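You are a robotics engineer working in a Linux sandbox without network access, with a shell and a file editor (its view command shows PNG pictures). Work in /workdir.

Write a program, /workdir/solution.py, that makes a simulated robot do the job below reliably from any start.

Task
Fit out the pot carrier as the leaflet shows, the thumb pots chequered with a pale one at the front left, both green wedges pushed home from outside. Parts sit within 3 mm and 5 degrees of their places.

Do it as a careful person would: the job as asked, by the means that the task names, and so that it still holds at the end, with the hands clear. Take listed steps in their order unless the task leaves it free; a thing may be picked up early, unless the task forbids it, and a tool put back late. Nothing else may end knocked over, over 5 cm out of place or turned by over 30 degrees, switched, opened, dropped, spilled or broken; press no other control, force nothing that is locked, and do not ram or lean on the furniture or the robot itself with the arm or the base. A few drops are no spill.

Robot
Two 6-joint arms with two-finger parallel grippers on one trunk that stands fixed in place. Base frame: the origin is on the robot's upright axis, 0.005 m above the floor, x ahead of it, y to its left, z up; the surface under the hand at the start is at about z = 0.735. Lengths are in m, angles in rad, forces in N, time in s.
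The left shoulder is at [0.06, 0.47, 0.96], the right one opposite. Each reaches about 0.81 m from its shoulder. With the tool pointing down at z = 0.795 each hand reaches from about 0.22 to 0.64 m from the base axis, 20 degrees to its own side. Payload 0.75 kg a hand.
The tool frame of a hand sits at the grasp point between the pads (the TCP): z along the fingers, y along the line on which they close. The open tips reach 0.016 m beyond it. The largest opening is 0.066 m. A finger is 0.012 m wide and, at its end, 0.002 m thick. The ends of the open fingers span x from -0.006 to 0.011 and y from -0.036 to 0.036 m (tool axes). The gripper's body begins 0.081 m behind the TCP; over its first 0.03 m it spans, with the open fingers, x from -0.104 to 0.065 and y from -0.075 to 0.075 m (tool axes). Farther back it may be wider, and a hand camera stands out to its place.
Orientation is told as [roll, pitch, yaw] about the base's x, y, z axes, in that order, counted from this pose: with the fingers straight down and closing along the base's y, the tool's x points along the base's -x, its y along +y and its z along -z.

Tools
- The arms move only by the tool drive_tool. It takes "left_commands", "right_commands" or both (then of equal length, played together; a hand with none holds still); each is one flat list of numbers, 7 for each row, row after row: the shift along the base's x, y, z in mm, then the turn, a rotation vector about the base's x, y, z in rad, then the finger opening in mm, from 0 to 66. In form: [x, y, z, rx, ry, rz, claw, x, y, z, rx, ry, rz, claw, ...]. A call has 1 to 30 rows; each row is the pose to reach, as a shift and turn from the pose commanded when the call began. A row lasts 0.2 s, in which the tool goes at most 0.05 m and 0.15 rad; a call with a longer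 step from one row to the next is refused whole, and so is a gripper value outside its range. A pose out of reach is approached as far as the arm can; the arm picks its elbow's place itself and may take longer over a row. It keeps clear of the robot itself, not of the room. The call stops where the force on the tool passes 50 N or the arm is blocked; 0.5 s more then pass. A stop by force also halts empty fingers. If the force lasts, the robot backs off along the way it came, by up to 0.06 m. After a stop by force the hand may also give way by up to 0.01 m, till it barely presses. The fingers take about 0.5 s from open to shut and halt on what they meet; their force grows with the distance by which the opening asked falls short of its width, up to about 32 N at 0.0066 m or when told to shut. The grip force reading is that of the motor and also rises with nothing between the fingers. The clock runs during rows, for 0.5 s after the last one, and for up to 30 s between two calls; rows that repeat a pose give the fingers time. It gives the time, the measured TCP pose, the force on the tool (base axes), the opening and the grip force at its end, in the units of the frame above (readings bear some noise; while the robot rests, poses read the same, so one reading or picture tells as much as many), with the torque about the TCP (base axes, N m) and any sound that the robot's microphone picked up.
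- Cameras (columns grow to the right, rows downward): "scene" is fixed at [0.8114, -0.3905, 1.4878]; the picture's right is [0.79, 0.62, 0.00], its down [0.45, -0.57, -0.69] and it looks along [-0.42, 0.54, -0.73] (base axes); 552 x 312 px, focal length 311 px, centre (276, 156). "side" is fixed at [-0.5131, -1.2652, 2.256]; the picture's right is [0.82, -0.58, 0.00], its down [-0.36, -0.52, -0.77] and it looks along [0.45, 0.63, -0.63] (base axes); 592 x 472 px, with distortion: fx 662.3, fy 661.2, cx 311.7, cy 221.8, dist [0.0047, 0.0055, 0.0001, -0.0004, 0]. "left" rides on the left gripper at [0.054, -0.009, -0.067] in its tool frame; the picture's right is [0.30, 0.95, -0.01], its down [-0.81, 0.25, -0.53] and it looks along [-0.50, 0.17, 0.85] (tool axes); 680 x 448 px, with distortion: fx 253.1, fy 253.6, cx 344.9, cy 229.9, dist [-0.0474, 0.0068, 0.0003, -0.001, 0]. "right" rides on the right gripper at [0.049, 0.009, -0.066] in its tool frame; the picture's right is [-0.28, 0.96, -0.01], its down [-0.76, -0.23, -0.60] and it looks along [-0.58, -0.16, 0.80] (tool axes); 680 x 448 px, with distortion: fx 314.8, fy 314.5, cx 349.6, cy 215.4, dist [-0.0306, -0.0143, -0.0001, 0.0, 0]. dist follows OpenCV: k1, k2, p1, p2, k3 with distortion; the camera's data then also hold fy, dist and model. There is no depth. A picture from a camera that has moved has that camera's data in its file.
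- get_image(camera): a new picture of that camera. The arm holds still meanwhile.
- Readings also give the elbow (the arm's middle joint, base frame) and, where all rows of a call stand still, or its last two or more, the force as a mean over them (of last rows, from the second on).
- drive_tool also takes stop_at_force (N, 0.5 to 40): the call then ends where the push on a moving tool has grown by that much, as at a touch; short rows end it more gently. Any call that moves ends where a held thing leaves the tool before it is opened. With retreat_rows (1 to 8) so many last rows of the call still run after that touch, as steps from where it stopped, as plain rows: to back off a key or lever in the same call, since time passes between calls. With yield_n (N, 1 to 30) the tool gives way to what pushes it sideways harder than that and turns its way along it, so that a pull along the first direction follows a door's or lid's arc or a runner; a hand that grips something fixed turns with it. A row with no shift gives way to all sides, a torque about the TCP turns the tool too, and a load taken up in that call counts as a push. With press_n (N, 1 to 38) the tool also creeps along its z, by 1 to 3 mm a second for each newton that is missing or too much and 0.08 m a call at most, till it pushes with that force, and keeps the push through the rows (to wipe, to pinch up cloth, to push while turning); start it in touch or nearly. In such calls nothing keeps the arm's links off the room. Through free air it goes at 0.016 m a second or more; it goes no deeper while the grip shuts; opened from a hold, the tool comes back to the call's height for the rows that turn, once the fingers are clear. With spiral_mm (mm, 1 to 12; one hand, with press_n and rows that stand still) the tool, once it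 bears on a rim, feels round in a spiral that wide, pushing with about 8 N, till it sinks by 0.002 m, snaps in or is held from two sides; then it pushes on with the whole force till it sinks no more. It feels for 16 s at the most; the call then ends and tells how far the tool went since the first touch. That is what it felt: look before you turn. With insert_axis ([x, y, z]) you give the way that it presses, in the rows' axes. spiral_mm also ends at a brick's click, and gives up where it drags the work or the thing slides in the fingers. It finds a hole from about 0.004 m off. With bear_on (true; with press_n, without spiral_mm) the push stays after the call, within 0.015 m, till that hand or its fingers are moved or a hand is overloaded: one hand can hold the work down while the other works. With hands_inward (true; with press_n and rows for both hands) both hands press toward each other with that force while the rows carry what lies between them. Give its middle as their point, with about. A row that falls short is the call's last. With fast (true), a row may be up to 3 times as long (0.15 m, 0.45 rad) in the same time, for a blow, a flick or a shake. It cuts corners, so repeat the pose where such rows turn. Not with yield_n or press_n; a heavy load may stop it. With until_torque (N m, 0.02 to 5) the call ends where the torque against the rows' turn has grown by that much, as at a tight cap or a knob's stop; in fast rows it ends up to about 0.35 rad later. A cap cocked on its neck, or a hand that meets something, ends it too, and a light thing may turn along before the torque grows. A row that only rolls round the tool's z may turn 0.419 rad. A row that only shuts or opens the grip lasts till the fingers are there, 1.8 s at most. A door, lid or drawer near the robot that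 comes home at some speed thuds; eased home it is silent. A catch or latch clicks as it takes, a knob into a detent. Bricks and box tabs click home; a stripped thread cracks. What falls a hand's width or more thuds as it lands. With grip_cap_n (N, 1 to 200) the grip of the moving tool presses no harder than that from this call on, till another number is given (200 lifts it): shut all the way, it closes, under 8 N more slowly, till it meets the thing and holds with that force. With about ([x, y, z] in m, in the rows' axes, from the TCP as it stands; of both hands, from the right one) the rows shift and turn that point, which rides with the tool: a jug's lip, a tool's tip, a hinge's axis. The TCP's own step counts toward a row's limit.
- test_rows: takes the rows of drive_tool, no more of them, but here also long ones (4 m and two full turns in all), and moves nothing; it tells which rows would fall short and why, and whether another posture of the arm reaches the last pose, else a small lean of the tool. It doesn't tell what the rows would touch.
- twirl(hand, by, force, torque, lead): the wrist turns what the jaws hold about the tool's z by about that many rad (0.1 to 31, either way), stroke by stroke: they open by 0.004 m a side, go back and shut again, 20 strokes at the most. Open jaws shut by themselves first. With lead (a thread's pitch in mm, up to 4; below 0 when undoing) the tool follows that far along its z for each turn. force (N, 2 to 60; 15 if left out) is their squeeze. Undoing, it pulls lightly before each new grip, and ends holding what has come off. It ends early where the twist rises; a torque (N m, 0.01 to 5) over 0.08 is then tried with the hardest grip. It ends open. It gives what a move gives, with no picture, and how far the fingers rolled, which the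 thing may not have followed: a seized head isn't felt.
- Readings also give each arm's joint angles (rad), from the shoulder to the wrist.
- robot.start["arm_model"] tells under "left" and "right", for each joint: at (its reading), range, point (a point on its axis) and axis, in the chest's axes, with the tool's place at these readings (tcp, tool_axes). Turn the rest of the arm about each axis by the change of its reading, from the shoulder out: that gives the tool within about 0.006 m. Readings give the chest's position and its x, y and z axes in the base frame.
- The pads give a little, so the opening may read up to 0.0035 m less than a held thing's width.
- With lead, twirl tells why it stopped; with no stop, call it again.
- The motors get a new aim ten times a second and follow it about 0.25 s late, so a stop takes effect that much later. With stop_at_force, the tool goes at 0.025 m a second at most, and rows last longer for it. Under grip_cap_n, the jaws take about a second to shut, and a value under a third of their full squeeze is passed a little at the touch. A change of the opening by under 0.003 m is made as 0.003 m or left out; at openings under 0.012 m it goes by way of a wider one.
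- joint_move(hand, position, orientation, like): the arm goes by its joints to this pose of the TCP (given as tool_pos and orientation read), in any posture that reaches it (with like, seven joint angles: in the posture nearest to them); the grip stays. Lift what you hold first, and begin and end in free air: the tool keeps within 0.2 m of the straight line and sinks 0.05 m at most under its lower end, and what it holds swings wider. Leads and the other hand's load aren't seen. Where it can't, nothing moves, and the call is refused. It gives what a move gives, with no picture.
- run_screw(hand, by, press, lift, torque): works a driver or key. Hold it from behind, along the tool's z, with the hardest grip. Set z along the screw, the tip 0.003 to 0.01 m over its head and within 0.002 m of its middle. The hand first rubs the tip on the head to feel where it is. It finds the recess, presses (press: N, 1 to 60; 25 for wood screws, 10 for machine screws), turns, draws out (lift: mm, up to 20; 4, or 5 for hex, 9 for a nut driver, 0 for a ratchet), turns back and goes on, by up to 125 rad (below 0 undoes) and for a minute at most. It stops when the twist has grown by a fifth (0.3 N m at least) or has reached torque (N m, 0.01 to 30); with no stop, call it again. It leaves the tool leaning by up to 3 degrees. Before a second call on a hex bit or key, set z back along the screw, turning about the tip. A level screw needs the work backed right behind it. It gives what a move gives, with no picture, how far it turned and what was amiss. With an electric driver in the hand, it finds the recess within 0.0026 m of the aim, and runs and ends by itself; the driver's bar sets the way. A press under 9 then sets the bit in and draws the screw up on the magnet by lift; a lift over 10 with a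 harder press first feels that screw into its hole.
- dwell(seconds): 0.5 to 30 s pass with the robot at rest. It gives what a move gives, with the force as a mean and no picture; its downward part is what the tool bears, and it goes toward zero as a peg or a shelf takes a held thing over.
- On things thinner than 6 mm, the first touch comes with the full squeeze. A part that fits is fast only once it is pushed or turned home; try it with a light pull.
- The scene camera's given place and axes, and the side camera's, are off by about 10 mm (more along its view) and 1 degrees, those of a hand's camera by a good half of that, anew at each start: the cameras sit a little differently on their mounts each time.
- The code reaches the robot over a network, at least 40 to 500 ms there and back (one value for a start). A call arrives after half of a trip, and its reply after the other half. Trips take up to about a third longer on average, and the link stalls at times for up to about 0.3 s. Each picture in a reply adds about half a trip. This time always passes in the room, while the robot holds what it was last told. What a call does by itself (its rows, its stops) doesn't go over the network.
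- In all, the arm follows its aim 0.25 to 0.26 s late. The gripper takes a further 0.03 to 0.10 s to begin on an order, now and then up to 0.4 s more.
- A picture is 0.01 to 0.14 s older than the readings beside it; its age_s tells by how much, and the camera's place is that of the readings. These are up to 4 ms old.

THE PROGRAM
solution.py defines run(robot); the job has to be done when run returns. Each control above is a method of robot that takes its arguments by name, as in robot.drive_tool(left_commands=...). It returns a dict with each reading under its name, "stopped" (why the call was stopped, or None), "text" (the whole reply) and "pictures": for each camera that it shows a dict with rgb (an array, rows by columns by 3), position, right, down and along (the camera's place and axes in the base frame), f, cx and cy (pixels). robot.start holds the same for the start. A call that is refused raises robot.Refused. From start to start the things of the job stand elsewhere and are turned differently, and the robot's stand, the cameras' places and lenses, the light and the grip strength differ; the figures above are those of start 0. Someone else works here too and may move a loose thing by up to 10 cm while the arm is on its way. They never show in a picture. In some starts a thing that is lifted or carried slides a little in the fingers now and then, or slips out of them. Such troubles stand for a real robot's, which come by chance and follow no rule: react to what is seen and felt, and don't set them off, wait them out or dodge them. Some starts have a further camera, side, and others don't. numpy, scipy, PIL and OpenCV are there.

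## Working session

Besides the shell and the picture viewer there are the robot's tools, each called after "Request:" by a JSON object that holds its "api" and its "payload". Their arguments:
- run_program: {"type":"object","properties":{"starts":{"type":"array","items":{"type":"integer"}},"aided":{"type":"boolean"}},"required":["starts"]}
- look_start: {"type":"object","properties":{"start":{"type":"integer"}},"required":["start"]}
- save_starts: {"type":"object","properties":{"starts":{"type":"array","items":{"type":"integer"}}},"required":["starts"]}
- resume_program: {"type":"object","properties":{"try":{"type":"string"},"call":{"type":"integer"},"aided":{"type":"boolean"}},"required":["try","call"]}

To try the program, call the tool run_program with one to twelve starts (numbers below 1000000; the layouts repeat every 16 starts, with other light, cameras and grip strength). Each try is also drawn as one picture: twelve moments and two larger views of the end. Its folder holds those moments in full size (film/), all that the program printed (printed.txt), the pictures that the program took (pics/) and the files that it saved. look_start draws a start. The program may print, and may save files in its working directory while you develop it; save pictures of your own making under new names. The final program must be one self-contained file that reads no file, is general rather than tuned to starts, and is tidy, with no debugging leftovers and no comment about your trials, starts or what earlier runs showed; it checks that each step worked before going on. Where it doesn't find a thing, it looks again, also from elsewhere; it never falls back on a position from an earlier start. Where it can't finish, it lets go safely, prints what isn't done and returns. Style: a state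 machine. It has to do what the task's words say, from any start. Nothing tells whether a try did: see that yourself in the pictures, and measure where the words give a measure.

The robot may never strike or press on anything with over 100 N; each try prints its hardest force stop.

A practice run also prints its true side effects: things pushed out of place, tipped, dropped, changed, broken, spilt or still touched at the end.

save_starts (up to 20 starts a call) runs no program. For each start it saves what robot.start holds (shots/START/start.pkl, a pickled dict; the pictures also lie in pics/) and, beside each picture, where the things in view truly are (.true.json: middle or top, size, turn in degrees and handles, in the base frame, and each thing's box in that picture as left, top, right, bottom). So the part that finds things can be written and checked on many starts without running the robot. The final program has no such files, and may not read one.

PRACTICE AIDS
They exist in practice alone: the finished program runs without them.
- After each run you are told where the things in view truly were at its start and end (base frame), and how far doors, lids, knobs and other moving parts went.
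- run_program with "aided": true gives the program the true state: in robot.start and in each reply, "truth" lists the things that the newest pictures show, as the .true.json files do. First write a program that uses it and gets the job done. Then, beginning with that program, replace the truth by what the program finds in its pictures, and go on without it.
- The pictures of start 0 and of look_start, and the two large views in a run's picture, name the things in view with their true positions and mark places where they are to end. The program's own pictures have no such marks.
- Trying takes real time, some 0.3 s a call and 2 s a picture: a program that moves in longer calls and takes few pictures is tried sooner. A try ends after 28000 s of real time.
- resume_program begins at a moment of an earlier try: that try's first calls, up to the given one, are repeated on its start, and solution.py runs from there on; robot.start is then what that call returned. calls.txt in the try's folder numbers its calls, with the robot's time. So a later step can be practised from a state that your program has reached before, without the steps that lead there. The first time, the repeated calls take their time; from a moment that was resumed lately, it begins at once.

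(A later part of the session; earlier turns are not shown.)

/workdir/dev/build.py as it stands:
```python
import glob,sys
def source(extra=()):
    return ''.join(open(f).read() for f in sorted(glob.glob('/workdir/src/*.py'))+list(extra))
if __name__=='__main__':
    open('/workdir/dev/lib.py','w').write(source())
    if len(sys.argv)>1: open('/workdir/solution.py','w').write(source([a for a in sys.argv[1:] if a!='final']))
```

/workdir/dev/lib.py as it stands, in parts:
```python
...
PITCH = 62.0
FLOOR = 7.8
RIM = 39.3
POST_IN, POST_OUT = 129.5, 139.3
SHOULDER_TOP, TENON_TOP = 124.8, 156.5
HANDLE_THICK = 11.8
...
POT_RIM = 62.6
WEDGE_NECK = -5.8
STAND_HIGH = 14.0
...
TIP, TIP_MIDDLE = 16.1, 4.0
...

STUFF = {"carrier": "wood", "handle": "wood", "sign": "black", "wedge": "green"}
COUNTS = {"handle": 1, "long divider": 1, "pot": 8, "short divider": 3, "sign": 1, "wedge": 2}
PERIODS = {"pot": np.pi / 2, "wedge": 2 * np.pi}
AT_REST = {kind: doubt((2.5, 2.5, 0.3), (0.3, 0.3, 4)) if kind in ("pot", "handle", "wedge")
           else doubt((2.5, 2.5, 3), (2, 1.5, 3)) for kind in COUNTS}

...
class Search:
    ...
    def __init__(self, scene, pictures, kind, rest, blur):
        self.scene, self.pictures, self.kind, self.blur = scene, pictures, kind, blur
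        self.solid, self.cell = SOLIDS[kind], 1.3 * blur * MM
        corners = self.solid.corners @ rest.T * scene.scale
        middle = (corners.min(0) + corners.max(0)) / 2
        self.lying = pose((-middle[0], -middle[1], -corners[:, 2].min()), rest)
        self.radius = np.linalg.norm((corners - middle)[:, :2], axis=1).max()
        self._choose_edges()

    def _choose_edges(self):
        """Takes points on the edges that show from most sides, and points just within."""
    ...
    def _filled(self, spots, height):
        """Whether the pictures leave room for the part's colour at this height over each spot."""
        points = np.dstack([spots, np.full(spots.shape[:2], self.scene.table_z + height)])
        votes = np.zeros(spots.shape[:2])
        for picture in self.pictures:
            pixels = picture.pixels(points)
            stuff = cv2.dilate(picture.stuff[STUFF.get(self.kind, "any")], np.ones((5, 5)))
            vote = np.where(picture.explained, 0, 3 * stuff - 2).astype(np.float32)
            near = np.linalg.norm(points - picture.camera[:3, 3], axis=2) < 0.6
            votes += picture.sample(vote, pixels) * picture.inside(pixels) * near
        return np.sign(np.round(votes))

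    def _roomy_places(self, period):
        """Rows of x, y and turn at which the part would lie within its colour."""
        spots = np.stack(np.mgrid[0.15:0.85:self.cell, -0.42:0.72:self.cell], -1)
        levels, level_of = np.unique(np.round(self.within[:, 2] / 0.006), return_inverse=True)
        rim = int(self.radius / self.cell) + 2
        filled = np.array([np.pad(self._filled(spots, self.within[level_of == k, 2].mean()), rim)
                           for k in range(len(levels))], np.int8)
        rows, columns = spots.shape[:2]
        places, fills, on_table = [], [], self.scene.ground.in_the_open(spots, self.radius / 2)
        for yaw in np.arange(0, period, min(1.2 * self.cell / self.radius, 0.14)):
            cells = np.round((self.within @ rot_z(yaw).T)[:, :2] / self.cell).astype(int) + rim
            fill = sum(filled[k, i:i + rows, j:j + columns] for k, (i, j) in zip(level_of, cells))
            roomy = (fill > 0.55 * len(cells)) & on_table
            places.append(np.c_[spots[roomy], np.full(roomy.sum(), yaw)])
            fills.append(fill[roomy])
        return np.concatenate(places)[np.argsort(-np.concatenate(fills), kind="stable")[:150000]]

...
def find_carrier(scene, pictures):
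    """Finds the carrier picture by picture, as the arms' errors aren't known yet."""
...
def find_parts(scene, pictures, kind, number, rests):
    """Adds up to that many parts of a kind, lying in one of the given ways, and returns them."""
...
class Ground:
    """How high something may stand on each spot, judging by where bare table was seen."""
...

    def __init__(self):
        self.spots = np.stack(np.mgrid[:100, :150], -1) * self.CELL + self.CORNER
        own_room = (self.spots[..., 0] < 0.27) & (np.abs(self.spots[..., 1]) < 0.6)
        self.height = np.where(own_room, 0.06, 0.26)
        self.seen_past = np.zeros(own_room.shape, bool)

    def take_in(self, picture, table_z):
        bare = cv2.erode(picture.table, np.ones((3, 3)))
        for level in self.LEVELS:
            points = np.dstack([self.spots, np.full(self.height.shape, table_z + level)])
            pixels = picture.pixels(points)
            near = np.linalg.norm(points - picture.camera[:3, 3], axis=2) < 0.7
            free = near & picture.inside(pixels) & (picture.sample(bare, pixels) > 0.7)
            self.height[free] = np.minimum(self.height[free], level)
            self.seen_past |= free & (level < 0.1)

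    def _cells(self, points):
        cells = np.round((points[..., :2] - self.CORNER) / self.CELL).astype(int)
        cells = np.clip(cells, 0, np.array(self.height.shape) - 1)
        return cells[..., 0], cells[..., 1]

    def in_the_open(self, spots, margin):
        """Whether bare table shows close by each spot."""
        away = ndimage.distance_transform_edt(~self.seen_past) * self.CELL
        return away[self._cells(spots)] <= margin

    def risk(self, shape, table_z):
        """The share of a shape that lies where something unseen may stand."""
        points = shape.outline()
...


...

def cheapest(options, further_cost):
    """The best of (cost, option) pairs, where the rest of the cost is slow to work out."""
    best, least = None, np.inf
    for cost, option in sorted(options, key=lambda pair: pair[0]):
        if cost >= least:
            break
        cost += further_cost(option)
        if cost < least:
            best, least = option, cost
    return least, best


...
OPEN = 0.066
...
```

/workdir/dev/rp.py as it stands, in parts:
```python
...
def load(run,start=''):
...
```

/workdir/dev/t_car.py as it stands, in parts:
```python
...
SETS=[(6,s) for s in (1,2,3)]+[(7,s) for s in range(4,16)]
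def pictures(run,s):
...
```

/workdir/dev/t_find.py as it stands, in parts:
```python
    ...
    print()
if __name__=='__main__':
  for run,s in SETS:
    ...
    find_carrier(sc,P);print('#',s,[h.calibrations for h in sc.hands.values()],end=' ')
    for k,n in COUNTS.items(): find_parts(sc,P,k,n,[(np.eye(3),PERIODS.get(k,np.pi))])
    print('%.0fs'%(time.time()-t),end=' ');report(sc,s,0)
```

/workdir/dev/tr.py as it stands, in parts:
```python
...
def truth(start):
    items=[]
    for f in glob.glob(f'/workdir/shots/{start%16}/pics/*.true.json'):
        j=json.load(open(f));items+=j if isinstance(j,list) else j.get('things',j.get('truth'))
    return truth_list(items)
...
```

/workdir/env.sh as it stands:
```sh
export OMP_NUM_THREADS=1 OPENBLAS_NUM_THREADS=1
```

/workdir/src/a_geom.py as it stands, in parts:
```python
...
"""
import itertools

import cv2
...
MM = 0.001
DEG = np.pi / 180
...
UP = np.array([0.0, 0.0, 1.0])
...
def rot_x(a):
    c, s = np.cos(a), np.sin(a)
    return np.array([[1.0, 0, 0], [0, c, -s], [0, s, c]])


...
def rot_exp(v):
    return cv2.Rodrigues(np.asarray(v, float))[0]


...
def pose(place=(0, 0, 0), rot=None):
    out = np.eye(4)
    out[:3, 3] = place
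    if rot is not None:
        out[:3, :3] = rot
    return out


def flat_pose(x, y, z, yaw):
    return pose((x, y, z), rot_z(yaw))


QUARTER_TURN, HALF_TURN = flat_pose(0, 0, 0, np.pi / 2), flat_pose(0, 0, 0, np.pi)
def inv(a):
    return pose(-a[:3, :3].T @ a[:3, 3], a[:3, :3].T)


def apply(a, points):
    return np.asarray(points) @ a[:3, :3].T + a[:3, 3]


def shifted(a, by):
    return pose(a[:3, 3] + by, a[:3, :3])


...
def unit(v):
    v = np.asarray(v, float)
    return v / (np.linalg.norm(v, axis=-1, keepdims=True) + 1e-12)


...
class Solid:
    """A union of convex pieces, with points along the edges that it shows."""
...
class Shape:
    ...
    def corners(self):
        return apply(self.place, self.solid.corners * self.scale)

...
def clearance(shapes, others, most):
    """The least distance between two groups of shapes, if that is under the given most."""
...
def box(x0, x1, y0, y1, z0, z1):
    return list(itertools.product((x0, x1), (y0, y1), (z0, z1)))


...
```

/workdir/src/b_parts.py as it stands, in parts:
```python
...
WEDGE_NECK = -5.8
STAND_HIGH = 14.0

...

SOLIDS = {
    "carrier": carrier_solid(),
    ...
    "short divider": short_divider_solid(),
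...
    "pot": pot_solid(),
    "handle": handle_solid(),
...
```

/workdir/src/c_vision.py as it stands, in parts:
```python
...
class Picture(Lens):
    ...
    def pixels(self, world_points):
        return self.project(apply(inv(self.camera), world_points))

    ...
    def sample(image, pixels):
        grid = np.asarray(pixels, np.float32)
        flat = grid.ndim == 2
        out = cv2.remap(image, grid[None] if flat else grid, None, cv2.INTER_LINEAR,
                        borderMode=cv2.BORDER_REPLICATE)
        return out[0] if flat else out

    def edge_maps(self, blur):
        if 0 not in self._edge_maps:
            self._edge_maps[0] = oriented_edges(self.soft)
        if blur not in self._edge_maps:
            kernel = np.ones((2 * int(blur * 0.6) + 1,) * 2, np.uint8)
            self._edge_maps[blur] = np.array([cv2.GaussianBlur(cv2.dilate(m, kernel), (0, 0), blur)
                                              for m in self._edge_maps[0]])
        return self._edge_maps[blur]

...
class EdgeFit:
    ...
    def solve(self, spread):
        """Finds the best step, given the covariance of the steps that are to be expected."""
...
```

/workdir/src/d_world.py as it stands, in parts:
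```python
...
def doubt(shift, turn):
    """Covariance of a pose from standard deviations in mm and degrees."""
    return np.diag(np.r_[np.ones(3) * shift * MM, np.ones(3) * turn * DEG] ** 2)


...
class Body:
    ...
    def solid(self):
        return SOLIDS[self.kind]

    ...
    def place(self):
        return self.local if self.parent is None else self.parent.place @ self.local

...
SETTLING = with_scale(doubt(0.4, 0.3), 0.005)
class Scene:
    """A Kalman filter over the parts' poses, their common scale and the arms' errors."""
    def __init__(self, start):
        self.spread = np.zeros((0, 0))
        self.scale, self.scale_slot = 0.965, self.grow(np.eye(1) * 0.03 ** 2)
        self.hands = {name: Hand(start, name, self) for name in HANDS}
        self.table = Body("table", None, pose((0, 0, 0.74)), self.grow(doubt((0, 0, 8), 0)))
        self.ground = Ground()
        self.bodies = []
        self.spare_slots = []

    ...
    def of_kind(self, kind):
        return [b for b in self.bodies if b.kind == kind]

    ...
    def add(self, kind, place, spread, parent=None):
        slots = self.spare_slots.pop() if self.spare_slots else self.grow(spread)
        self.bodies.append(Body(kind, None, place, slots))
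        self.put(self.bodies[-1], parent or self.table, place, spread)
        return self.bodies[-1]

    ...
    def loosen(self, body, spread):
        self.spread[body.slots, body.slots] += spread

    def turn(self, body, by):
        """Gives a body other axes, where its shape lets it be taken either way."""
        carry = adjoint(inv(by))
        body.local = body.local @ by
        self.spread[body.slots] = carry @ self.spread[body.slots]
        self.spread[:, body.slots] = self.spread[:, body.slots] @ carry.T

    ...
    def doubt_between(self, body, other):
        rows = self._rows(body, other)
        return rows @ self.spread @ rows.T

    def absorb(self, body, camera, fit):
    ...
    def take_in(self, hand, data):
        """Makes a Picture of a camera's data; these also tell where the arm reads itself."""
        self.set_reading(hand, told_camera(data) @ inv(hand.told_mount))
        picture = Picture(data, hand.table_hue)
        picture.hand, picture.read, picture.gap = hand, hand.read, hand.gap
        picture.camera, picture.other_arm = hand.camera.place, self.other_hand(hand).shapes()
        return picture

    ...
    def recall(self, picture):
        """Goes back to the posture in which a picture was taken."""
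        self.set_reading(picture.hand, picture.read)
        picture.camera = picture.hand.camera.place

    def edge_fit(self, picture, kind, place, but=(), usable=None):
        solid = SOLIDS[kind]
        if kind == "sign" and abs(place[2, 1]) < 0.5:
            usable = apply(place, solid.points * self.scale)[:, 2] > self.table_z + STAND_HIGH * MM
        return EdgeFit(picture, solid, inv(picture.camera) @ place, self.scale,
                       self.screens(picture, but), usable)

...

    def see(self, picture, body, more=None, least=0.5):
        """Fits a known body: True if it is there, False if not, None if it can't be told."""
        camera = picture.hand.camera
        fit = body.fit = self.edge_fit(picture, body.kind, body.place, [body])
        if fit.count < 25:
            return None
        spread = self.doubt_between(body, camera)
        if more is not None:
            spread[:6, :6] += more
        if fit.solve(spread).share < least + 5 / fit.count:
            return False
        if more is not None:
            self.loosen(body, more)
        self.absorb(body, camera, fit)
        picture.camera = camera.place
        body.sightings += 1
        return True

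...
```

```bash
cd /workdir && . env.sh && cat > dev/ed.py <<'E'
def sub(f,a,b,n=1):
    import glob
    f=glob.glob('/workdir/src/'+f+'*.py')[0] if '/' not in f else f
    s=open(f).read();assert a in s,(f,a);open(f,'w').write(s.replace(a,b,n))
def cut(f,a,b,new):
    import glob
    f=glob.glob('/workdir/src/'+f+'*.py')[0] if '/' not in f else f
    s=open(f).read();i=s.index(a);j=s.index(b,i+1) if b else len(s);open(f,'w').write(s[:i]+new+s[j:])
E
python3 - <<'E'
import sys;sys.path.insert(0,'/workdir/dev')
from ed import *
sub('b_','STAND_HIGH = 14.0','STAND_HIGH, STAND_FLOOR, SIGN_HIGH = 15.7, 4.0, 55.8')
sub('b_','SOLIDS = {','''STAND = box(-47.5, 47.5, -12, 12, 0, STAND_HIGH)
SIGN = np.array(box(-30, 30, -1.95, 1.95, 0, SIGN_HIGH))
SOLIDS = {''')
sub('b_','''    "sign": Solid([box(-30, 30, -1.95, 1.95, 0, 55.8)], 0.7, outline_only=True),
''','''    "sign": Solid([SIGN], 0.7, outline_only=True),
    "stand": Solid([STAND], outline_only=True),
    "sign in stand": Solid([STAND, SIGN + UP * STAND_FLOOR], outline_only=True),
''')
sub('e_se','STUFF = {"carrier": "wood", "handle": "wood", "sign": "black", "wedge": "green"}','STUFF = {"carrier": "wood", "handle": "wood", "wedge": "green"}')
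sub('e_se','''AT_REST = {kind: doubt((2.5, 2.5, 0.3), (0.3, 0.3, 4)) if kind in ("pot", "handle", "wedge")
           else doubt((2.5, 2.5, 3), (2, 1.5, 3)) for kind in COUNTS}''','''SLATS = ("long divider", "short divider", "sign")
AT_REST = {kind: doubt((2.5, 2.5, 3), (2, 1.5, 3)) if kind in SLATS
           else doubt((2.5, 2.5, 0.3), (0.3, 0.3, 4)) for kind in SOLIDS}''')
sub('e_se',"""        places, fills, on_table = [], [], self.scene.ground.in_the_open(spots, self.radius / 2)
""","""        places, fills = [], []
""")
sub('e_se',"roomy = (fill > 0.55 * len(cells)) & on_table","roomy = fill > 0.55 * len(cells)")
sub('e_se',"""        return np.sign(np.round(votes))""","""        on_table = self.scene.ground.in_the_open(spots, 0.025 + self.breadth / 2)
        return np.where(on_table, np.sign(np.round(votes)), -1)""")
sub('e_se',"""        self._choose_edges()
""","""        self.breadth = np.ptp(corners[:, :2], axis=0).min()
        self._choose_edges()
""")
cut('e_sp','    def in_the_open','    def risk','''    def table_top(self):
        """The cells within the outline of all the bare table that was seen."""
        bare = cv2.morphologyEx(np.uint8(self.height == 0), cv2.MORPH_OPEN, np.ones((3, 3)))
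        return cv2.fillConvexPoly(bare, cv2.convexHull(cv2.findNonZero(bare)), 1) > 0

    def in_the_open(self, spots, margin):
        """Whether each spot is on the table, with bare table showing close by."""
        near = ndimage.distance_transform_edt(~self.seen_past) * self.CELL <= margin
        return (near & ndimage.binary_dilation(self.table_top()))[self._cells(spots)]

''')
sub('/workdir/dev/t_find.py',"for k,n in COUNTS.items(): find_parts(sc,P,k,n,[(np.eye(3),PERIODS.get(k,np.pi))])","""for k,n in COUNTS.items():
        for b in find_parts(sc,P,k.replace('sign','sign in stand'),n,[(np.eye(3),PERIODS.get(k,np.pi))]): b.kind=k""")
E
python3 dev/build.py; cd dev; (python3 t_find.py 1 2 3 5 6 7 > /tmp/a.txt & python3 t_find.py 8 10 11 13 14 15 > /tmp/b.txt; wait); cat /tmp/a.txt /tmp/b.txt
```

```text
# 1 [7, 4] 23s scale 0.954/0.955 
# 2 [6, 5] 25s scale 0.982/0.984 
# 3 [6, 5] 24s scale 0.993/0.996 
# 5 [4, 5] 21s scale 0.993/1.002 BAD locking wedge [0.32 0.18] 999 0; 
# 6 [6, 2] 24s scale 0.955/0.958 
# 7 [6, 5] 20s scale 0.927/0.928 
# 8 [6, 5] 27s scale 0.973/0.976 
# 10 [5, 5] 24s scale 0.994/0.990 
# 11 [7, 5] 27s scale 0.999/1.002 
# 13 [6, 5] 24s scale 0.974/0.976 
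# 14 [7, 5] 22s scale 0.972/0.976 
# 15 [7, 5] 22s scale 0.929/0.931 
```

```bash
cd /workdir/dev && . ../env.sh && cat > t_shade.py <<'E'
from t_find import *
for run,s in SETS:
    if s in (4,9,12) or (sys.argv[1:] and str(s) not in sys.argv[1:]): continue
    sc,P=pictures(run,s);find_carrier(sc,P);find_parts(sc,P,'handle',1,[(np.eye(3),np.pi)]);find_parts(sc,P,'pot',8,[(np.eye(3),np.pi/2)]);TL,_=truth(s);o=[]
    for b in sc.of_kind('pot'):
        nm=[t[2][0] for t in TL if t[0]=='pot' and np.linalg.norm((t[1]-b.place)[:2,3])<.03] or '?';V=[]
        for p in P:
            sc.recall(p);f=sc.edge_fit(p,'pot',b.place,[b])
            if f.count>60:
                w=(b.solid.points-b.solid.outward*2*MM)[f.chosen];u=p.pixels(apply(b.place,w*sc.scale));g=p.sample(p.soft[...,1].copy(),u)
                c=p.pixels(b.place[:3,3]);yy,xx=np.mgrid[:448,:680];wt=p.table*np.exp(-((xx-c[0])**2+(yy-c[1])**2)/2/100**2)+1e-12
                V.append((np.median(p.sample(p.red,u))-p.table_hue[2],np.log(np.percentile(g,85)/np.average(p.soft[...,1],weights=wt))))
        o.append((nm[0],*np.median(V,0)))
    print(s,' '.join('%s %.2f,%.2f'%x for x in sorted(o,key=lambda x:x[1])))
E
(python3 t_shade.py 1 2 3 5 6 7 > /tmp/a.txt & python3 t_shade.py 8 10 11 13 14 15 > /tmp/b.txt; wait); cat /tmp/a.txt /tmp/b.txt
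```

```text
1 p 0.02,0.30 p 0.04,0.32 p 0.06,0.28 p 0.06,0.25 d 0.10,-0.29 d 0.16,-0.31 d 0.16,-0.36 d 0.20,-0.30
2 p -0.01,0.21 p 0.06,0.29 p 0.06,0.33 p 0.08,0.41 d 0.17,-0.38 d 0.18,-0.46 d 0.21,-0.28 d 0.22,-0.30
3 p -0.01,0.20 p 0.01,0.20 p 0.03,0.40 d 0.04,-0.32 p 0.05,0.29 d 0.12,-0.40 d 0.12,-0.36 d 0.15,-0.35
5 p 0.04,0.48 p 0.06,0.45 p 0.06,0.50 p 0.06,0.49 d 0.11,-0.15 d 0.13,-0.21 d 0.15,-0.16 d 0.18,-0.15
6 p 0.04,0.37 p 0.05,0.44 p 0.05,0.48 p 0.05,0.47 d 0.12,-0.37 d 0.17,-0.22 d 0.17,-0.31 d 0.19,-0.23
7 p 0.01,0.37 p 0.01,0.44 p 0.01,0.40 p 0.03,0.48 d 0.12,-0.16 d 0.18,-0.12 d 0.19,-0.06 d 0.19,-0.10
8 p 0.05,0.66 p 0.05,0.55 p 0.06,0.74 p 0.06,0.79 d 0.14,-0.13 d 0.14,-0.15 d 0.18,-0.07 d 0.19,0.04
10 p -0.03,0.29 p 0.00,0.44 p 0.00,0.40 p 0.02,0.57 d 0.12,-0.16 d 0.13,-0.20 d 0.14,-0.11 d 0.17,0.02
11 p 0.00,0.27 p 0.01,0.25 p 0.03,0.24 p 0.03,0.24 d 0.09,-0.39 d 0.16,-0.25 d 0.17,-0.22 d 0.18,-0.20
13 p 0.04,0.51 p 0.04,0.57 p 0.05,0.63 p 0.05,0.63 d 0.11,-0.11 d 0.14,-0.23 d 0.15,-0.14 d 0.20,-0.19
14 p 0.01,0.33 p 0.03,0.52 p 0.03,0.49 p 0.04,0.54 d 0.15,-0.31 d 0.16,-0.32 d 0.18,-0.28 d 0.19,-0.19
15 p 0.04,0.58 p 0.06,0.77 p 0.06,0.80 p 0.07,0.68 d 0.14,-0.02 d 0.18,0.06 d 0.20,0.09 d 0.21,0.17
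```

```bash
cd /workdir && . env.sh && python3 - <<'E'
import sys;sys.path.insert(0,'/workdir/dev')
from ed import *
sub('a_','import itertools\n','import copy\nimport functools\nimport itertools\n')
cut('d_','    def see(self','',"""    def see(self, picture, body, more=None, least=0.55):
        \"\"\"Fits a known body: True if it is there, False if not, None if it can't be told.

        With more, a covariance, it is also sought as if it had been moved by about that much.
        \"\"\"
        camera = picture.hand.camera
        fit = body.fit = self.edge_fit(picture, body.kind, body.place, [body])
        if fit.count < 25:
            return None
        spread, moved = self.doubt_between(body, camera), copy.copy(fit)
        if fit.solve(spread).share < 0.96 and more is not None:
            moved.solve(spread + np.pad(more, (0, 1)))
            gain = moved.share + moved.snug - fit.share - fit.snug
            if gain > 0.04 + 10 / moved.count and moved.share > least + 0.08 + 10 / moved.count:
                self.loosen(body, more)
                fit = body.fit = moved
        if fit.share < least + 5 / fit.count:
            return False
        self.absorb(body, camera, fit)
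        picture.camera = camera.place
        body.sightings += 1
        return True

    def study_pot(self, picture, pot):
        \"\"\"Notes how pale a pot is, and whether it fits better a quarter turn round.\"\"\"
        as_is, turned = (self.edge_fit(picture, "pot", pot.place @ by, [pot]).solve(SETTLING)
                         for by in (np.eye(4), QUARTER_TURN))
        if as_is.share > 0.6 and as_is.count > 60:
            within = (pot.solid.points - pot.solid.outward * 2 * MM)[as_is.chosen]
            pot.shades.append(picture.paleness(apply(pot.place, within * self.scale)))
            pot.keyhole_vote += as_is.count * (as_is.snug - turned.snug)
            if pot.keyhole_vote < 0:
                self.turn(pot, QUARTER_TURN)
                pot.keyhole_vote *= -1
""")
sub('c_','    def edge_maps(self','''    def paleness(self, world_points):
        """Grows with the brightness of these points against the table, and falls with redness."""
        pixels, level = self.pixels(world_points), self.soft[..., 1].copy()
        rows, columns = np.indices(level.shape)[:, ::4, ::4]
        apart = np.hypot(columns - pixels[:, 0].mean(), rows - pixels[:, 1].mean())
        near = self.table[::4, ::4] / (1 + (apart / 100) ** 4) + 1e-9
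        bright = np.percentile(self.sample(level, pixels), 85) + 1
        return (np.log(bright / np.average(level[::4, ::4], weights=near))
                - 2 * (np.median(self.sample(self.red, pixels)) - self.table_hue[2]))

    def edge_maps(self''')
sub('e_sp','''    def __init__(self):
''','''    def __init__(self, own_width):
        self.wall = np.array([0, 1, 0, -own_width])
''')
sub('e_sp','(np.abs(self.spots[..., 1]) < 0.6)','(np.abs(self.spots[..., 1]) < own_width)')
sub('d_','Ground()','Ground(self.hands["left"].chain.shoulder[1] + 0.1)')
cut('e_sp','    def risk(','def cheapest','''    def find_wall(self):
        """Takes the table's left edge for the foot of a wall."""
        hull = ConvexHull(self.spots[self.table_top()])
        lengths = np.linalg.norm(np.diff(hull.points[hull.simplices], axis=1)[:, 0], axis=1)
        x, y, distance = hull.equations[np.argmax(lengths * (hull.equations[:, 1] > 0.95))]
        if y > 0.95:
            self.wall = np.array([x, y, 0, distance - self.CELL / 2])

    def account_for(self, shape):
        """What stands under a known thing needn't be feared."""
        cells = np.int32(np.c_[self._cells(shape.corners())][:, ::-1])
        under = cv2.fillConvexPoly(np.zeros(self.height.shape, np.uint8), cv2.convexHull(cells), 1)
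        under = ndimage.binary_dilation(under, iterations=2)
        self.height[under] = np.minimum(self.height[under], 0.02)
        self.seen_past |= under

    def risk(self, shape, table_z):
        """The share of a shape that lies where something unseen may stand."""
        points = shape.outline()
        return np.mean(points[:, 2] - table_z < self.height[self._cells(points)])


def room_for(scene, shapes, others, most):
    """How far these shapes stay from the others, from the table and from the wall."""
    corners, wall = np.concatenate([shape.corners() for shape in shapes]), scene.ground.wall
    most = min(most, corners[:, 2].min() - scene.table_z, -(corners @ wall[:3]).max() - wall[3])
    return clearance(shapes, others, most)


''')
sub('e_sp','self.height[free] = np.minimum(self.height[free], level)','self.height[free] = np.minimum(self.height[free], level)')
E
cat > src/g_plan.py <<'E'


# ---------------------------------------------------------------- seats, grips and plans

class Seat:
    """Where a part is to be set down: its pose on a parent, and the way in.

    The part comes from the direction `way`, and first meets something `entry` mm from home.
    """

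    def __init__(self, name, kind, parent, home, entry=0.0, way=UP, pale=None):
        self.name, self.kind, self.parent, self.home = name, kind, parent, home
        self.entry, self.own_way, self.pale = entry * MM, np.array(way, float), pale
        self.tight = parent.kind == "carrier" and kind != "pot"
        self.part, self.tries = None, 0

    @property
    def way(self):
        return self.parent.place[:3, :3] @ self.own_way

    def places(self, scale):
        """All the poses in which the part looks as it should."""
        homes = [self.home @ twin for twin in twins(self.kind)]
        return [self.parent.place @ pose(home[:3, 3] * scale, home[:3, :3]) for home in homes]

    def nearest(self, place, scale):
        return max(self.places(scale), key=lambda home: np.trace((inv(home) @ place)[:3, :3]))


@functools.lru_cache(None)
def twins(kind):
    """The turns that leave a part as it looks."""
    rolled = pose(UP * SOLIDS[kind].high[2], rot_x(np.pi))
    others = {"wedge": [rolled], "handle": [HALF_TURN, rolled, HALF_TURN @ rolled]}
    return [np.eye(4)] + others.get(kind, [HALF_TURN])


def leaflet_steps(carrier):
    """The carrier's seats in the leaflet's order."""
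    def seat(name, kind, x, y, z, yaw, entry, **more):
        return Seat(name, kind, carrier, flat_pose(x * MM, y * MM, z * MM, yaw), entry, **more)

    seats = [seat("long divider", "long divider", 0, 0, FLOOR, 0, RIM - FLOOR)]
    for name, x in (("middle", 0), ("left", -PITCH), ("right", PITCH)):
        seats.append(seat(name + " short divider", "short divider", x, 0, FLOOR, np.pi / 2,
                          RIM - FLOOR))
    seats.append(seat("sign", "sign", 0, SIGN_SLOT, SIGN_FOOT, 0, RIM - SIGN_FOOT))
    for pale, column in itertools.product((True, False), range(4)):
        front = (column % 2 == 0) == pale
        name = f"{'pale' if pale else 'dark'} pot {column + 1} at the {'front' if front else 'back'}"
        seats.append(seat(name, "pot", (column - 1.5) * PITCH, PITCH / (-2 if front else 2), FLOOR,
                          0, RIM - FLOOR, pale=pale))
    seats.append(seat("handle", "handle", 0, 0, SHOULDER_TOP, 0, TENON_TOP - SHOULDER_TOP))
    for name, side in (("left", -1), ("right", 1)):
        seats.append(seat(name + " wedge", "wedge", side * (POST_OUT + WEDGE_NECK), 0,
                          SHOULDER_TOP + HANDLE_THICK, np.pi * (side > 0), 27.1, way=(side, 0, 0)))
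    return seats


PINCH = np.array([TIP_MIDDLE, 0, TIP - 4]) * MM


class Grip:
    """A way to hold a part. The finger ends reach down to `foot` and close along `across`."""

    def __init__(self, foot, down, across, tilt, width, cost):
        self.width, self.cost = width, cost + (tilt / (50 * DEG)) ** 2
        self.point = foot - down * (4 * np.cos(tilt) + 5.3 * abs(np.sin(tilt))) * MM
        along = rot_exp(across * tilt) @ down
        rot = np.array([np.cross(across, along), across, along]).T
        self.local = pose(self.point - rot @ PINCH, rot)
        self.give = np.cross(down, across) if width < 0.01 else down

    def slack(self, angle):
        """The tool's pose where the closing fingers have yet to turn the part by this angle."""
        return pose(self.point, rot_exp(self.give * angle)) @ pose(-self.point) @ self.local


def grips_for(kind, scale):
    x_axis, y_axis = np.eye(3)[:2]
    sites = {
        "long divider": [((x, 0, 15), y_axis, 7.8, (x / 45) ** 2)
                         for x in (-80, -42, -20, 20, 42, 80)],
        "short divider": [((x, 0, 15), y_axis, 7.8, (x / 45) ** 2)
                          for x in (-42, -31, -22, 0, 22, 31, 42)],
        "sign": [((x, 0, SIGN_HIGH - 12.5), y_axis, 3.9, (x / 20) ** 2) for x in (-14, 0, 14)],
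        "pot": [((0, 0, POT_RIM - 13), x_axis, 40, 0), ((0, 0, POT_RIM - 13), y_axis, 42, 0)],
        "handle": [((x, 0, 1.5), y_axis, 33.8, (x / 22) ** 2) for x in (-40, -18, 0, 18, 40)],
        "wedge": [((-15, 0, 1.2), y_axis, 19.6, 0)],
    }[kind]
    return [Grip(np.array(foot) * MM * scale, -UP, across * flip, tilt * DEG, width * MM * scale, cost)
            for foot, across, width, cost in sites
            for flip in (1, -1) for tilt in range(-60, 61, 10)]


class Move:
    """One hand takes a part with a grip and sets it into a seat."""

    def __init__(self, hand, part, grip, slack, opening, seat, twin):
        self.hand, self.part, self.grip, self.slack = hand, part, grip, slack
        self.opening, self.seat, self.twin = opening, seat, twin


def rise_of(tool):
    """The steepest way up that stays in the plane between the fingers."""
    return unit(UP - tool[:3, 1] * tool[2, 1])


class Planner:
    """Weighs grips by the arm's posture and by the room that the hand has."""

    LET_GO = 0.011

    def __init__(self, scene, part):
        self.scene, self.part = scene, part
        self.others = scene.shapes([part])
        self.grips = grips_for(part.kind, scene.scale)

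    def crowding(self, hand, tool, gap, place):
        scene, own = self.scene, [self.scene.shape(self.part, place)]
        shapes = hand.chain.shapes(tool, gap)
        body = room_for(scene, shapes[2:], self.others + own, 0.025)
        if body < 0.005 or clearance(shapes[:2], own, 0.003) < 0.003:
            return np.inf
        fingers = clearance(shapes[:2], self.others, 0.007)
        if fingers < 0.0005 or min(s.corners()[:, 2].min() for s in shapes[:2]) < scene.table_z:
            return np.inf
        return (((0.025 - body) / 0.01) ** 2 + ((0.007 - fingers) / 0.004) ** 2
                + 30 * scene.ground.risk(shapes[2], scene.table_z))

    @staticmethod
    def strain(hand, tool, way):
        return max(hand.chain.strain(tool), hand.chain.strain(shifted(tool, way)))

    def pick(self, hand, grip, place, slacks=(0,)):
        """The cost of taking the part from a pose, with the best slack and opening."""
        options = []
        for slack in np.array(slacks) * DEG:
            tool = place @ grip.slack(slack)
            cost = self.strain(hand, tool, UP * 0.03) + abs(slack) / (6 * DEG)
            options += [(cost + extra, (slack, min(OPEN, grip.width + 2 * margin)))
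                        for margin, extra in ((0.013, 0), (0.009, 0.2), (0.0055, 0.8))]
        return cheapest(options, lambda o: self.crowding(hand, place @ grip.slack(o[0]), o[1], place))

    def put(self, hand, grip, seat):
        """The cost of setting the part into a seat, and which way round that is best done."""
        places = seat.places(self.scene.scale)
        options = [(self.strain(hand, place @ grip.local, seat.way * (seat.entry + 0.012)), k)
                   for k, place in enumerate(places)]
        return cheapest(options, lambda k: self.crowding(hand, places[k] @ grip.local,
                                                         grip.width + self.LET_GO, places[k]))

    @functools.cached_property
    def picks(self):
        """Cost, slack and opening for each hand and grip that can take the part where it is."""
        loose = self.scene.shape(self.part).corners()[:, 2].min() < self.scene.table_z + 2.3 * MM
        slacks = (0, -10, 10, -20, 20, -28, 28, -36, 36) if loose else (0, -7, 7)
        found = {(hand, grip): self.pick(hand, grip, self.part.place, slacks)
                 for hand in self.scene.hands.values() for grip in self.grips}
        return {key: value for key, value in found.items() if value[0] < np.inf}

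    def direct(self, seat):
        """The cost of the best single move into the seat, and that move."""
        put = functools.lru_cache(None)(lambda key: self.put(*key, seat))
        options = [(cost + key[1].cost, key) for key, (cost, _) in self.picks.items()]
        cost, key = cheapest(options, lambda key: 1.5 * put(key)[0])
        if key is None:
            return np.inf, None
        return cost, Move(key[0], self.part, key[1], *self.picks[key][1], seat, put(key)[1])

    def free_places(self):
        """Poses at which the part may stand on bare table, well apart from the rest."""
        scene, ground = self.scene, self.scene.ground
        free = ground.table_top() & (ground.height == 0)
        for shape in self.others:
            free &= ~ground.under(shape)
        room = ndimage.distance_transform_edt(free) * ground.CELL
        outline = self.part.solid.outline * scene.scale
        places = [flat_pose(x, y, scene.table_z, yaw)
                  for x, y in ground.spots[::3, ::3][room[::3, ::3] > 0.035]
                  for yaw in np.arange(0, 2 * np.pi, np.pi / 6)]
        return [p for p in places if room[ground.cells(apply(p, outline))].min() > 0.024]

    def by_way_of_table(self, seat):
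        """The cost of the best pair of moves with a stop on the table, and the first of them."""
        def few(costs):
            ranked = sorted((key for key in costs if costs[key] < np.inf), key=costs.get)
            return {key: costs[key] for key in ranked[:5]}

        firsts = few({key: cost + key[1].cost for key, (cost, _) in self.picks.items()})
        seconds = few({(hand, grip): 1.5 * self.put(hand, grip, seat)[0] + grip.cost
                       for hand in self.scene.hands.values() for grip in self.grips})
        options = []
        for place in self.free_places() if firsts and seconds else []:
            a, b = (min(((cost + hand.chain.strain(shifted(place @ grip.local, UP * 0.02)), hand, grip)
                         for (hand, grip), cost in keys.items()), key=lambda option: option[0])
                    for keys in (firsts, seconds))
            options.append((a[0] + b[0] + 2 * np.linalg.norm((place - self.part.place)[:3, 3]),
                            (place, a[1:], b[1:])))
        cost, best = cheapest(options, lambda o: sum(
            self.crowding(hand, o[0] @ grip.local, min(OPEN, grip.width + 0.02), o[0])
            for hand, grip in o[1:]))
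        if best is None:
            return np.inf, None
        place, key, _ = best
        local = inv(self.scene.table.place) @ place
        stop = Seat("table", self.part.kind, self.scene.table,
                    pose(local[:3, 3] / self.scene.scale, local[:3, :3]))
        return cost + 3, Move(key[0], self.part, key[1], *self.picks[key][1], stop, 0)


def plan_move(scene, parts, seat):
    """The next move that brings one of these parts toward the seat, or None."""
    planners = [Planner(scene, part) for part in parts]
    plans = [planner.direct(seat) for planner in planners]
    if min(cost for cost, _ in plans) > 7:
        easiest = min(planners, key=lambda p: min((c for c, _ in p.picks.values()), default=np.inf))
        plans.append(easiest.by_way_of_table(seat))
    return min(plans, key=lambda plan: plan[0])
E
python3 - <<'E'
import sys;sys.path.insert(0,'/workdir/dev')
from ed import *
sub('b_','STAND_HIGH, STAND_FLOOR','SIGN_SLOT, SIGN_FOOT = -70.25, 0.0\nSTAND_HIGH, STAND_FLOOR')
cut('e_sp','    def account_for','    def risk','''    def under(self, shape):
        cells = np.int32(np.c_[self.cells(shape.corners())][:, ::-1])
        mask = np.zeros(self.height.shape, np.uint8)
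        return cv2.fillConvexPoly(mask, cv2.convexHull(cells), 1) > 0

    def account_for(self, shape):
        """Where a known thing stands, nothing unseen does."""
        under = ndimage.binary_dilation(self.under(shape), iterations=2)
        self.height[under] = np.minimum(self.height[under], 0.02)
        self.seen_past |= under

''')
sub('e_sp','_cells(','cells(',99)
E
python3 dev/build.py; cd dev; cat > t_scenes.py <<'E'
# builds scenes from survey pictures and pickles them
from t_find import *
for run,s in SETS:
    if s in (4,9,12) or (sys.argv[1:] and str(s) not in sys.argv[1:]): continue
    sc,P=pictures(run,s);find_carrier(sc,P)
    for k,n in COUNTS.items():
        for b in find_parts(sc,P,k.replace('sign','sign in stand'),n,[(np.eye(3),PERIODS.get(k,np.pi))]):
            if k=='sign': b.kind='stand';sc.add('sign',shifted(b.place,UP*.004),AT_REST['sign'])
    sc.ground=Ground(.57)
    for p in P: sc.recall(p);sc.ground.take_in(p,sc.table_z)
    sc.ground.find_wall()
    for x in sc.shapes(): sc.ground.account_for(x)
    print(s,len(sc.bodies),sc.ground.wall.round(3));pickle.dump(sc,open(f'/tmp/scene{s}.pkl','wb'))
E
(python3 t_scenes.py 1 2 3 5 6 7 > /tmp/a.txt & python3 t_scenes.py 8 10 11 13 14 15 > /tmp/b.txt; wait); cat /tmp/a.txt /tmp/b.txt
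cat > t_plan.py <<'E'
from tr import *
def scene_for(s):
    import os
    if os.path.exists(f'/tmp/scene{s}.pkl'): return pickle.load(open(f'/tmp/scene{s}.pkl','rb'))
    sc=Scene(pickle.load(open(f'/workdir/shots/{s}/start.pkl','rb')));TL,sc.scale=truth(s);sc.table.local[2,3]=[t for t in TL if t[0]=='carrier'][0][1][2,3]
    for k,T,n in TL:
        if T[2,3]<sc.table_z+.002: T[2,3]=sc.table_z
        sc.add(k,T,doubt(1,1)).shades=[float(n[0]=='p')]
    g=sc.ground;g.wall[3]=-.64;g.height[(g.spots[...,0]>.2)&(g.spots[...,1]<.64)&(g.spots[...,1]>-.3)]=0
    return sc
if __name__=='__main__':
  for s in map(int,sys.argv[1:]):
    sc=scene_for(s);C=sc.of_kind('carrier')[0];t=time.time();o='';sh=[np.median(b.shades) for b in sc.of_kind('pot')];mid=(max(sh)+min(sh))/2
    for seat in leaflet_steps(C):
        parts=[b for b in sc.of_kind(seat.kind) if b.parent is not C and (seat.pale is None or seat.pale==(np.median(b.shades)>mid))]
        o+=' '+seat.kind[:2]+':'
        if not parts: parts=[sc.add(seat.kind,flat_pose(.26,.3,sc.table_z,0),doubt(1,1))];o+='?'
        for k in range(3):
            c,m=plan_move(sc,parts,seat)
            if m is None: o+='NONE(%d)'%len(Planner(sc,parts[0]).picks);sc.put(parts[0],C,seat.places(sc.scale)[0],doubt(1,1));break
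            o+='%s%.0f/%.0f%s'%(m.hand.name[0].upper(),c,np.arccos(-m.grip.local[2,2])/DEG,'s%.0f'%abs(m.slack/DEG) if m.slack else '')
            sc.put(m.part,m.seat.parent,m.seat.places(sc.scale)[m.twin],doubt(1,1))
            if m.seat is seat: break
            o+='>'
    print('#',s,'%.0fs'%(time.time()-t),o,flush=True)
E
(python3 t_plan.py 0 1 2 3 4 5 6 7 > /tmp/a.txt 2>&1 & python3 t_plan.py 8 9 10 11 12 13 14 15 > /tmp/b.txt 2>&1; wait); cat /tmp/a.txt /tmp/b.txt
```

```text
1 18 [ 0.1    0.995  0.    -0.707]
2 18 [ 0.11   0.994  0.    -0.737]
3 18 [ 0.1    0.995  0.    -0.711]
5 16 [ 0.1    0.995  0.    -0.651]
6 18 [ 0.     1.     0.    -0.615]
7 18 [ 0.     1.     0.    -0.635]
8 18 [ 0.     1.     0.    -0.635]
10 18 [ 0.     1.     0.    -0.625]
11 18 [-0.117  0.993  0.    -0.667]
13 18 [ 0.055  0.998  0.    -0.694]
14 18 [-0.     1.     0.    -0.715]
15 18 [ 0.1    0.995  0.    -0.692]
# 0 24s  lo:L0/0 sh:L1/10 sh:L2/30 sh:L3/30s10 si:L1/10 po:L1/20 po:L3/30s10 po:L4/30s20 po:R4/0>L0/20 po:R7/0>L3/20 po:R4/20>L0/0 po:R5/30>L1/0 po:R6/40 ha:L3/10 we:L3/10 we:?L6/30
# 1 15s  lo:L1/10 sh:L1/10 sh:L3/30 sh:L5/30s20 si:L2/20 po:L5/40 po:R5/20>L1/20 po:R6/30>L0/10 po:NONE(0) po:L7/10 po:L3/20 po:R7/10>L3/20 po:R7/40>L3/30 ha:L2/10 we:L4/20 we:NONE(18)
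# 2 19s  lo:L0/0 sh:L0/10 sh:L7/20 sh:L4/20 si:L1/0 po:L1/40 po:L1/20 po:L3/20 po:R4/30>L1/20 po:L3/20 po:L0/0 po:L1/10 po:L4/20 ha:L0/0 we:L3/10 we:L3/10
# 3 18s  lo:L0/0 sh:L0/10 sh:L3/30 sh:L6/20 si:L1/10 po:L0/20 po:L0/20 po:NONE(20) po:R8/10>L4/20 po:L3/30 po:L3/20 po:L4/20 po:R6/0>L3/20 ha:L0/0 we:L4/20 we:L3/10
# 4 21s  lo:L3/10s10 sh:L1/10 sh:L4/20 sh:L5/20 si:L1/0 po:L5/30s10 po:R4/10>L1/20 po:R5/30>L0/20 po:NONE(2) po:NONE(47) po:L2/0 po:R6/0>L3/20 po:R6/20>L3/30 ha:L2/30 we:L4/10 we:?L8/10>R4/40
# 5 19s  lo:L2/10 sh:L2/20 sh:L7/20s10 sh:NONE(0) si:L1/0 po:L1/30 po:L2/30 po:L5/50s20 po:R6/0>L3/30 po:R7/0>L4/20 po:R4/0>L0/0 po:R5/10>L2/10 po:R6/30>L2/30 ha:L5/10s10 we:?L3/10 we:?L8/40
# 6 10s  lo:L9/20 sh:L0/10 sh:L2/30 sh:L6/20s20 si:L1/0 po:L3/30 po:R5/10>L1/20 po:L6/30s10 po:R9/10>L5/30 po:L6/20 po:L4/40 po:R7/20>L4/30 po:R13/50s20>L4/40 ha:L1/20 we:L3/0 we:NONE(28)
# 7 23s  lo:L3/0s7 sh:L0/10 sh:L3/30 sh:L4/10>L1/30 si:L1/0 po:L2/30 po:L13/40s20 po:NONE(42) po:R7/20>L4/30 po:L4/20 po:L2/0 po:L3/10 po:R9/40>L4/40 ha:L8/10s10 we:L3/0 we:L6/30
# 8 26s  lo:L0/0 sh:L0/10 sh:L6/20s10 sh:L5/10>L1/30 si:L1/10 po:L0/20 po:L2/30 po:L7/50s20 po:R5/20>L0/20 po:L7/20 po:L12/40s36 po:R6/20>L1/0 po:R8/40>L3/30 ha:L7/10 we:L3/0 we:L7/0>R4/30
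# 9 29s  lo:L1/20 sh:L0/10 sh:L1/30 sh:L2/30 si:L1/0 po:L1/40 po:R5/0>L1/20 po:R5/30>L0/20 po:R10/30>L4/30 po:L6/10 po:L3/30 po:R7/10>L4/30 po:R14/60s20>L3/30 ha:L5/10s10 we:L3/10 we:?L8/10>R4/30
# 10 26s  lo:L0/0 sh:L0/10 sh:L8/0s10>L1/30 sh:L9/0s20>L1/30 si:L1/10 po:L3/30 po:L9/30s36 po:NONE(43) po:NONE(11) po:L3/20 po:L5/40 po:L6/30 po:R4/50 ha:L0/10 we:L3/10 we:R7/40s10
# 11 21s  lo:L2/0 sh:L0/0 sh:L2/30 sh:L4/30s10 si:L1/10 po:L2/30 po:L1/20 po:R3/10>L0/0 po:R7/40>L1/20 po:L3/20 po:L0/0 po:L1/10 po:R6/30>L2/30 ha:L1/0 we:L3/10 we:L4/20
# 12 17s  lo:L5/0s7 sh:L0/10 sh:L1/30 sh:L4/30s20 si:L1/0 po:L2/30 po:L0/20 po:L1/40 po:R3/0>L0/20 po:L3/20 po:L4/40 po:R4/30>L0/0 po:R9/50s10>L2/30 ha:L1/0 we:L3/10 we:?L5/30
# 13 16s  lo:L2/0 sh:L0/10 sh:L2/20 sh:L1/30 si:L1/10 po:L2/30 po:L0/10 po:L6/30s20 po:R4/20>L0/20 po:L4/20 po:L6/40s10 po:R4/20>L0/0 po:R8/50>L3/30 ha:L1/0 we:L3/10 we:L4/30
# 14 15s  lo:L0/0 sh:L0/10 sh:L1/30 sh:L3/20 si:L1/10 po:L1/20 po:L4/30 po:L3/30 po:R5/20>L1/20 po:L4/20 po:L0/0 po:L4/40 po:R16/60s36>L3/30 ha:L0/0 we:L3/0 we:L10/10>L7/40
# 15 20s  lo:L0/0 sh:L1/0 sh:L2/30 sh:L4/30 si:L1/10 po:L1/20 po:L6/30s10 po:R4/20>L0/30 po:R5/30>L1/20 po:L4/20 po:R6/10>L2/10 po:R6/0>L2/10 po:R5/30 ha:L1/0 we:L3/10 we:L6/30
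```

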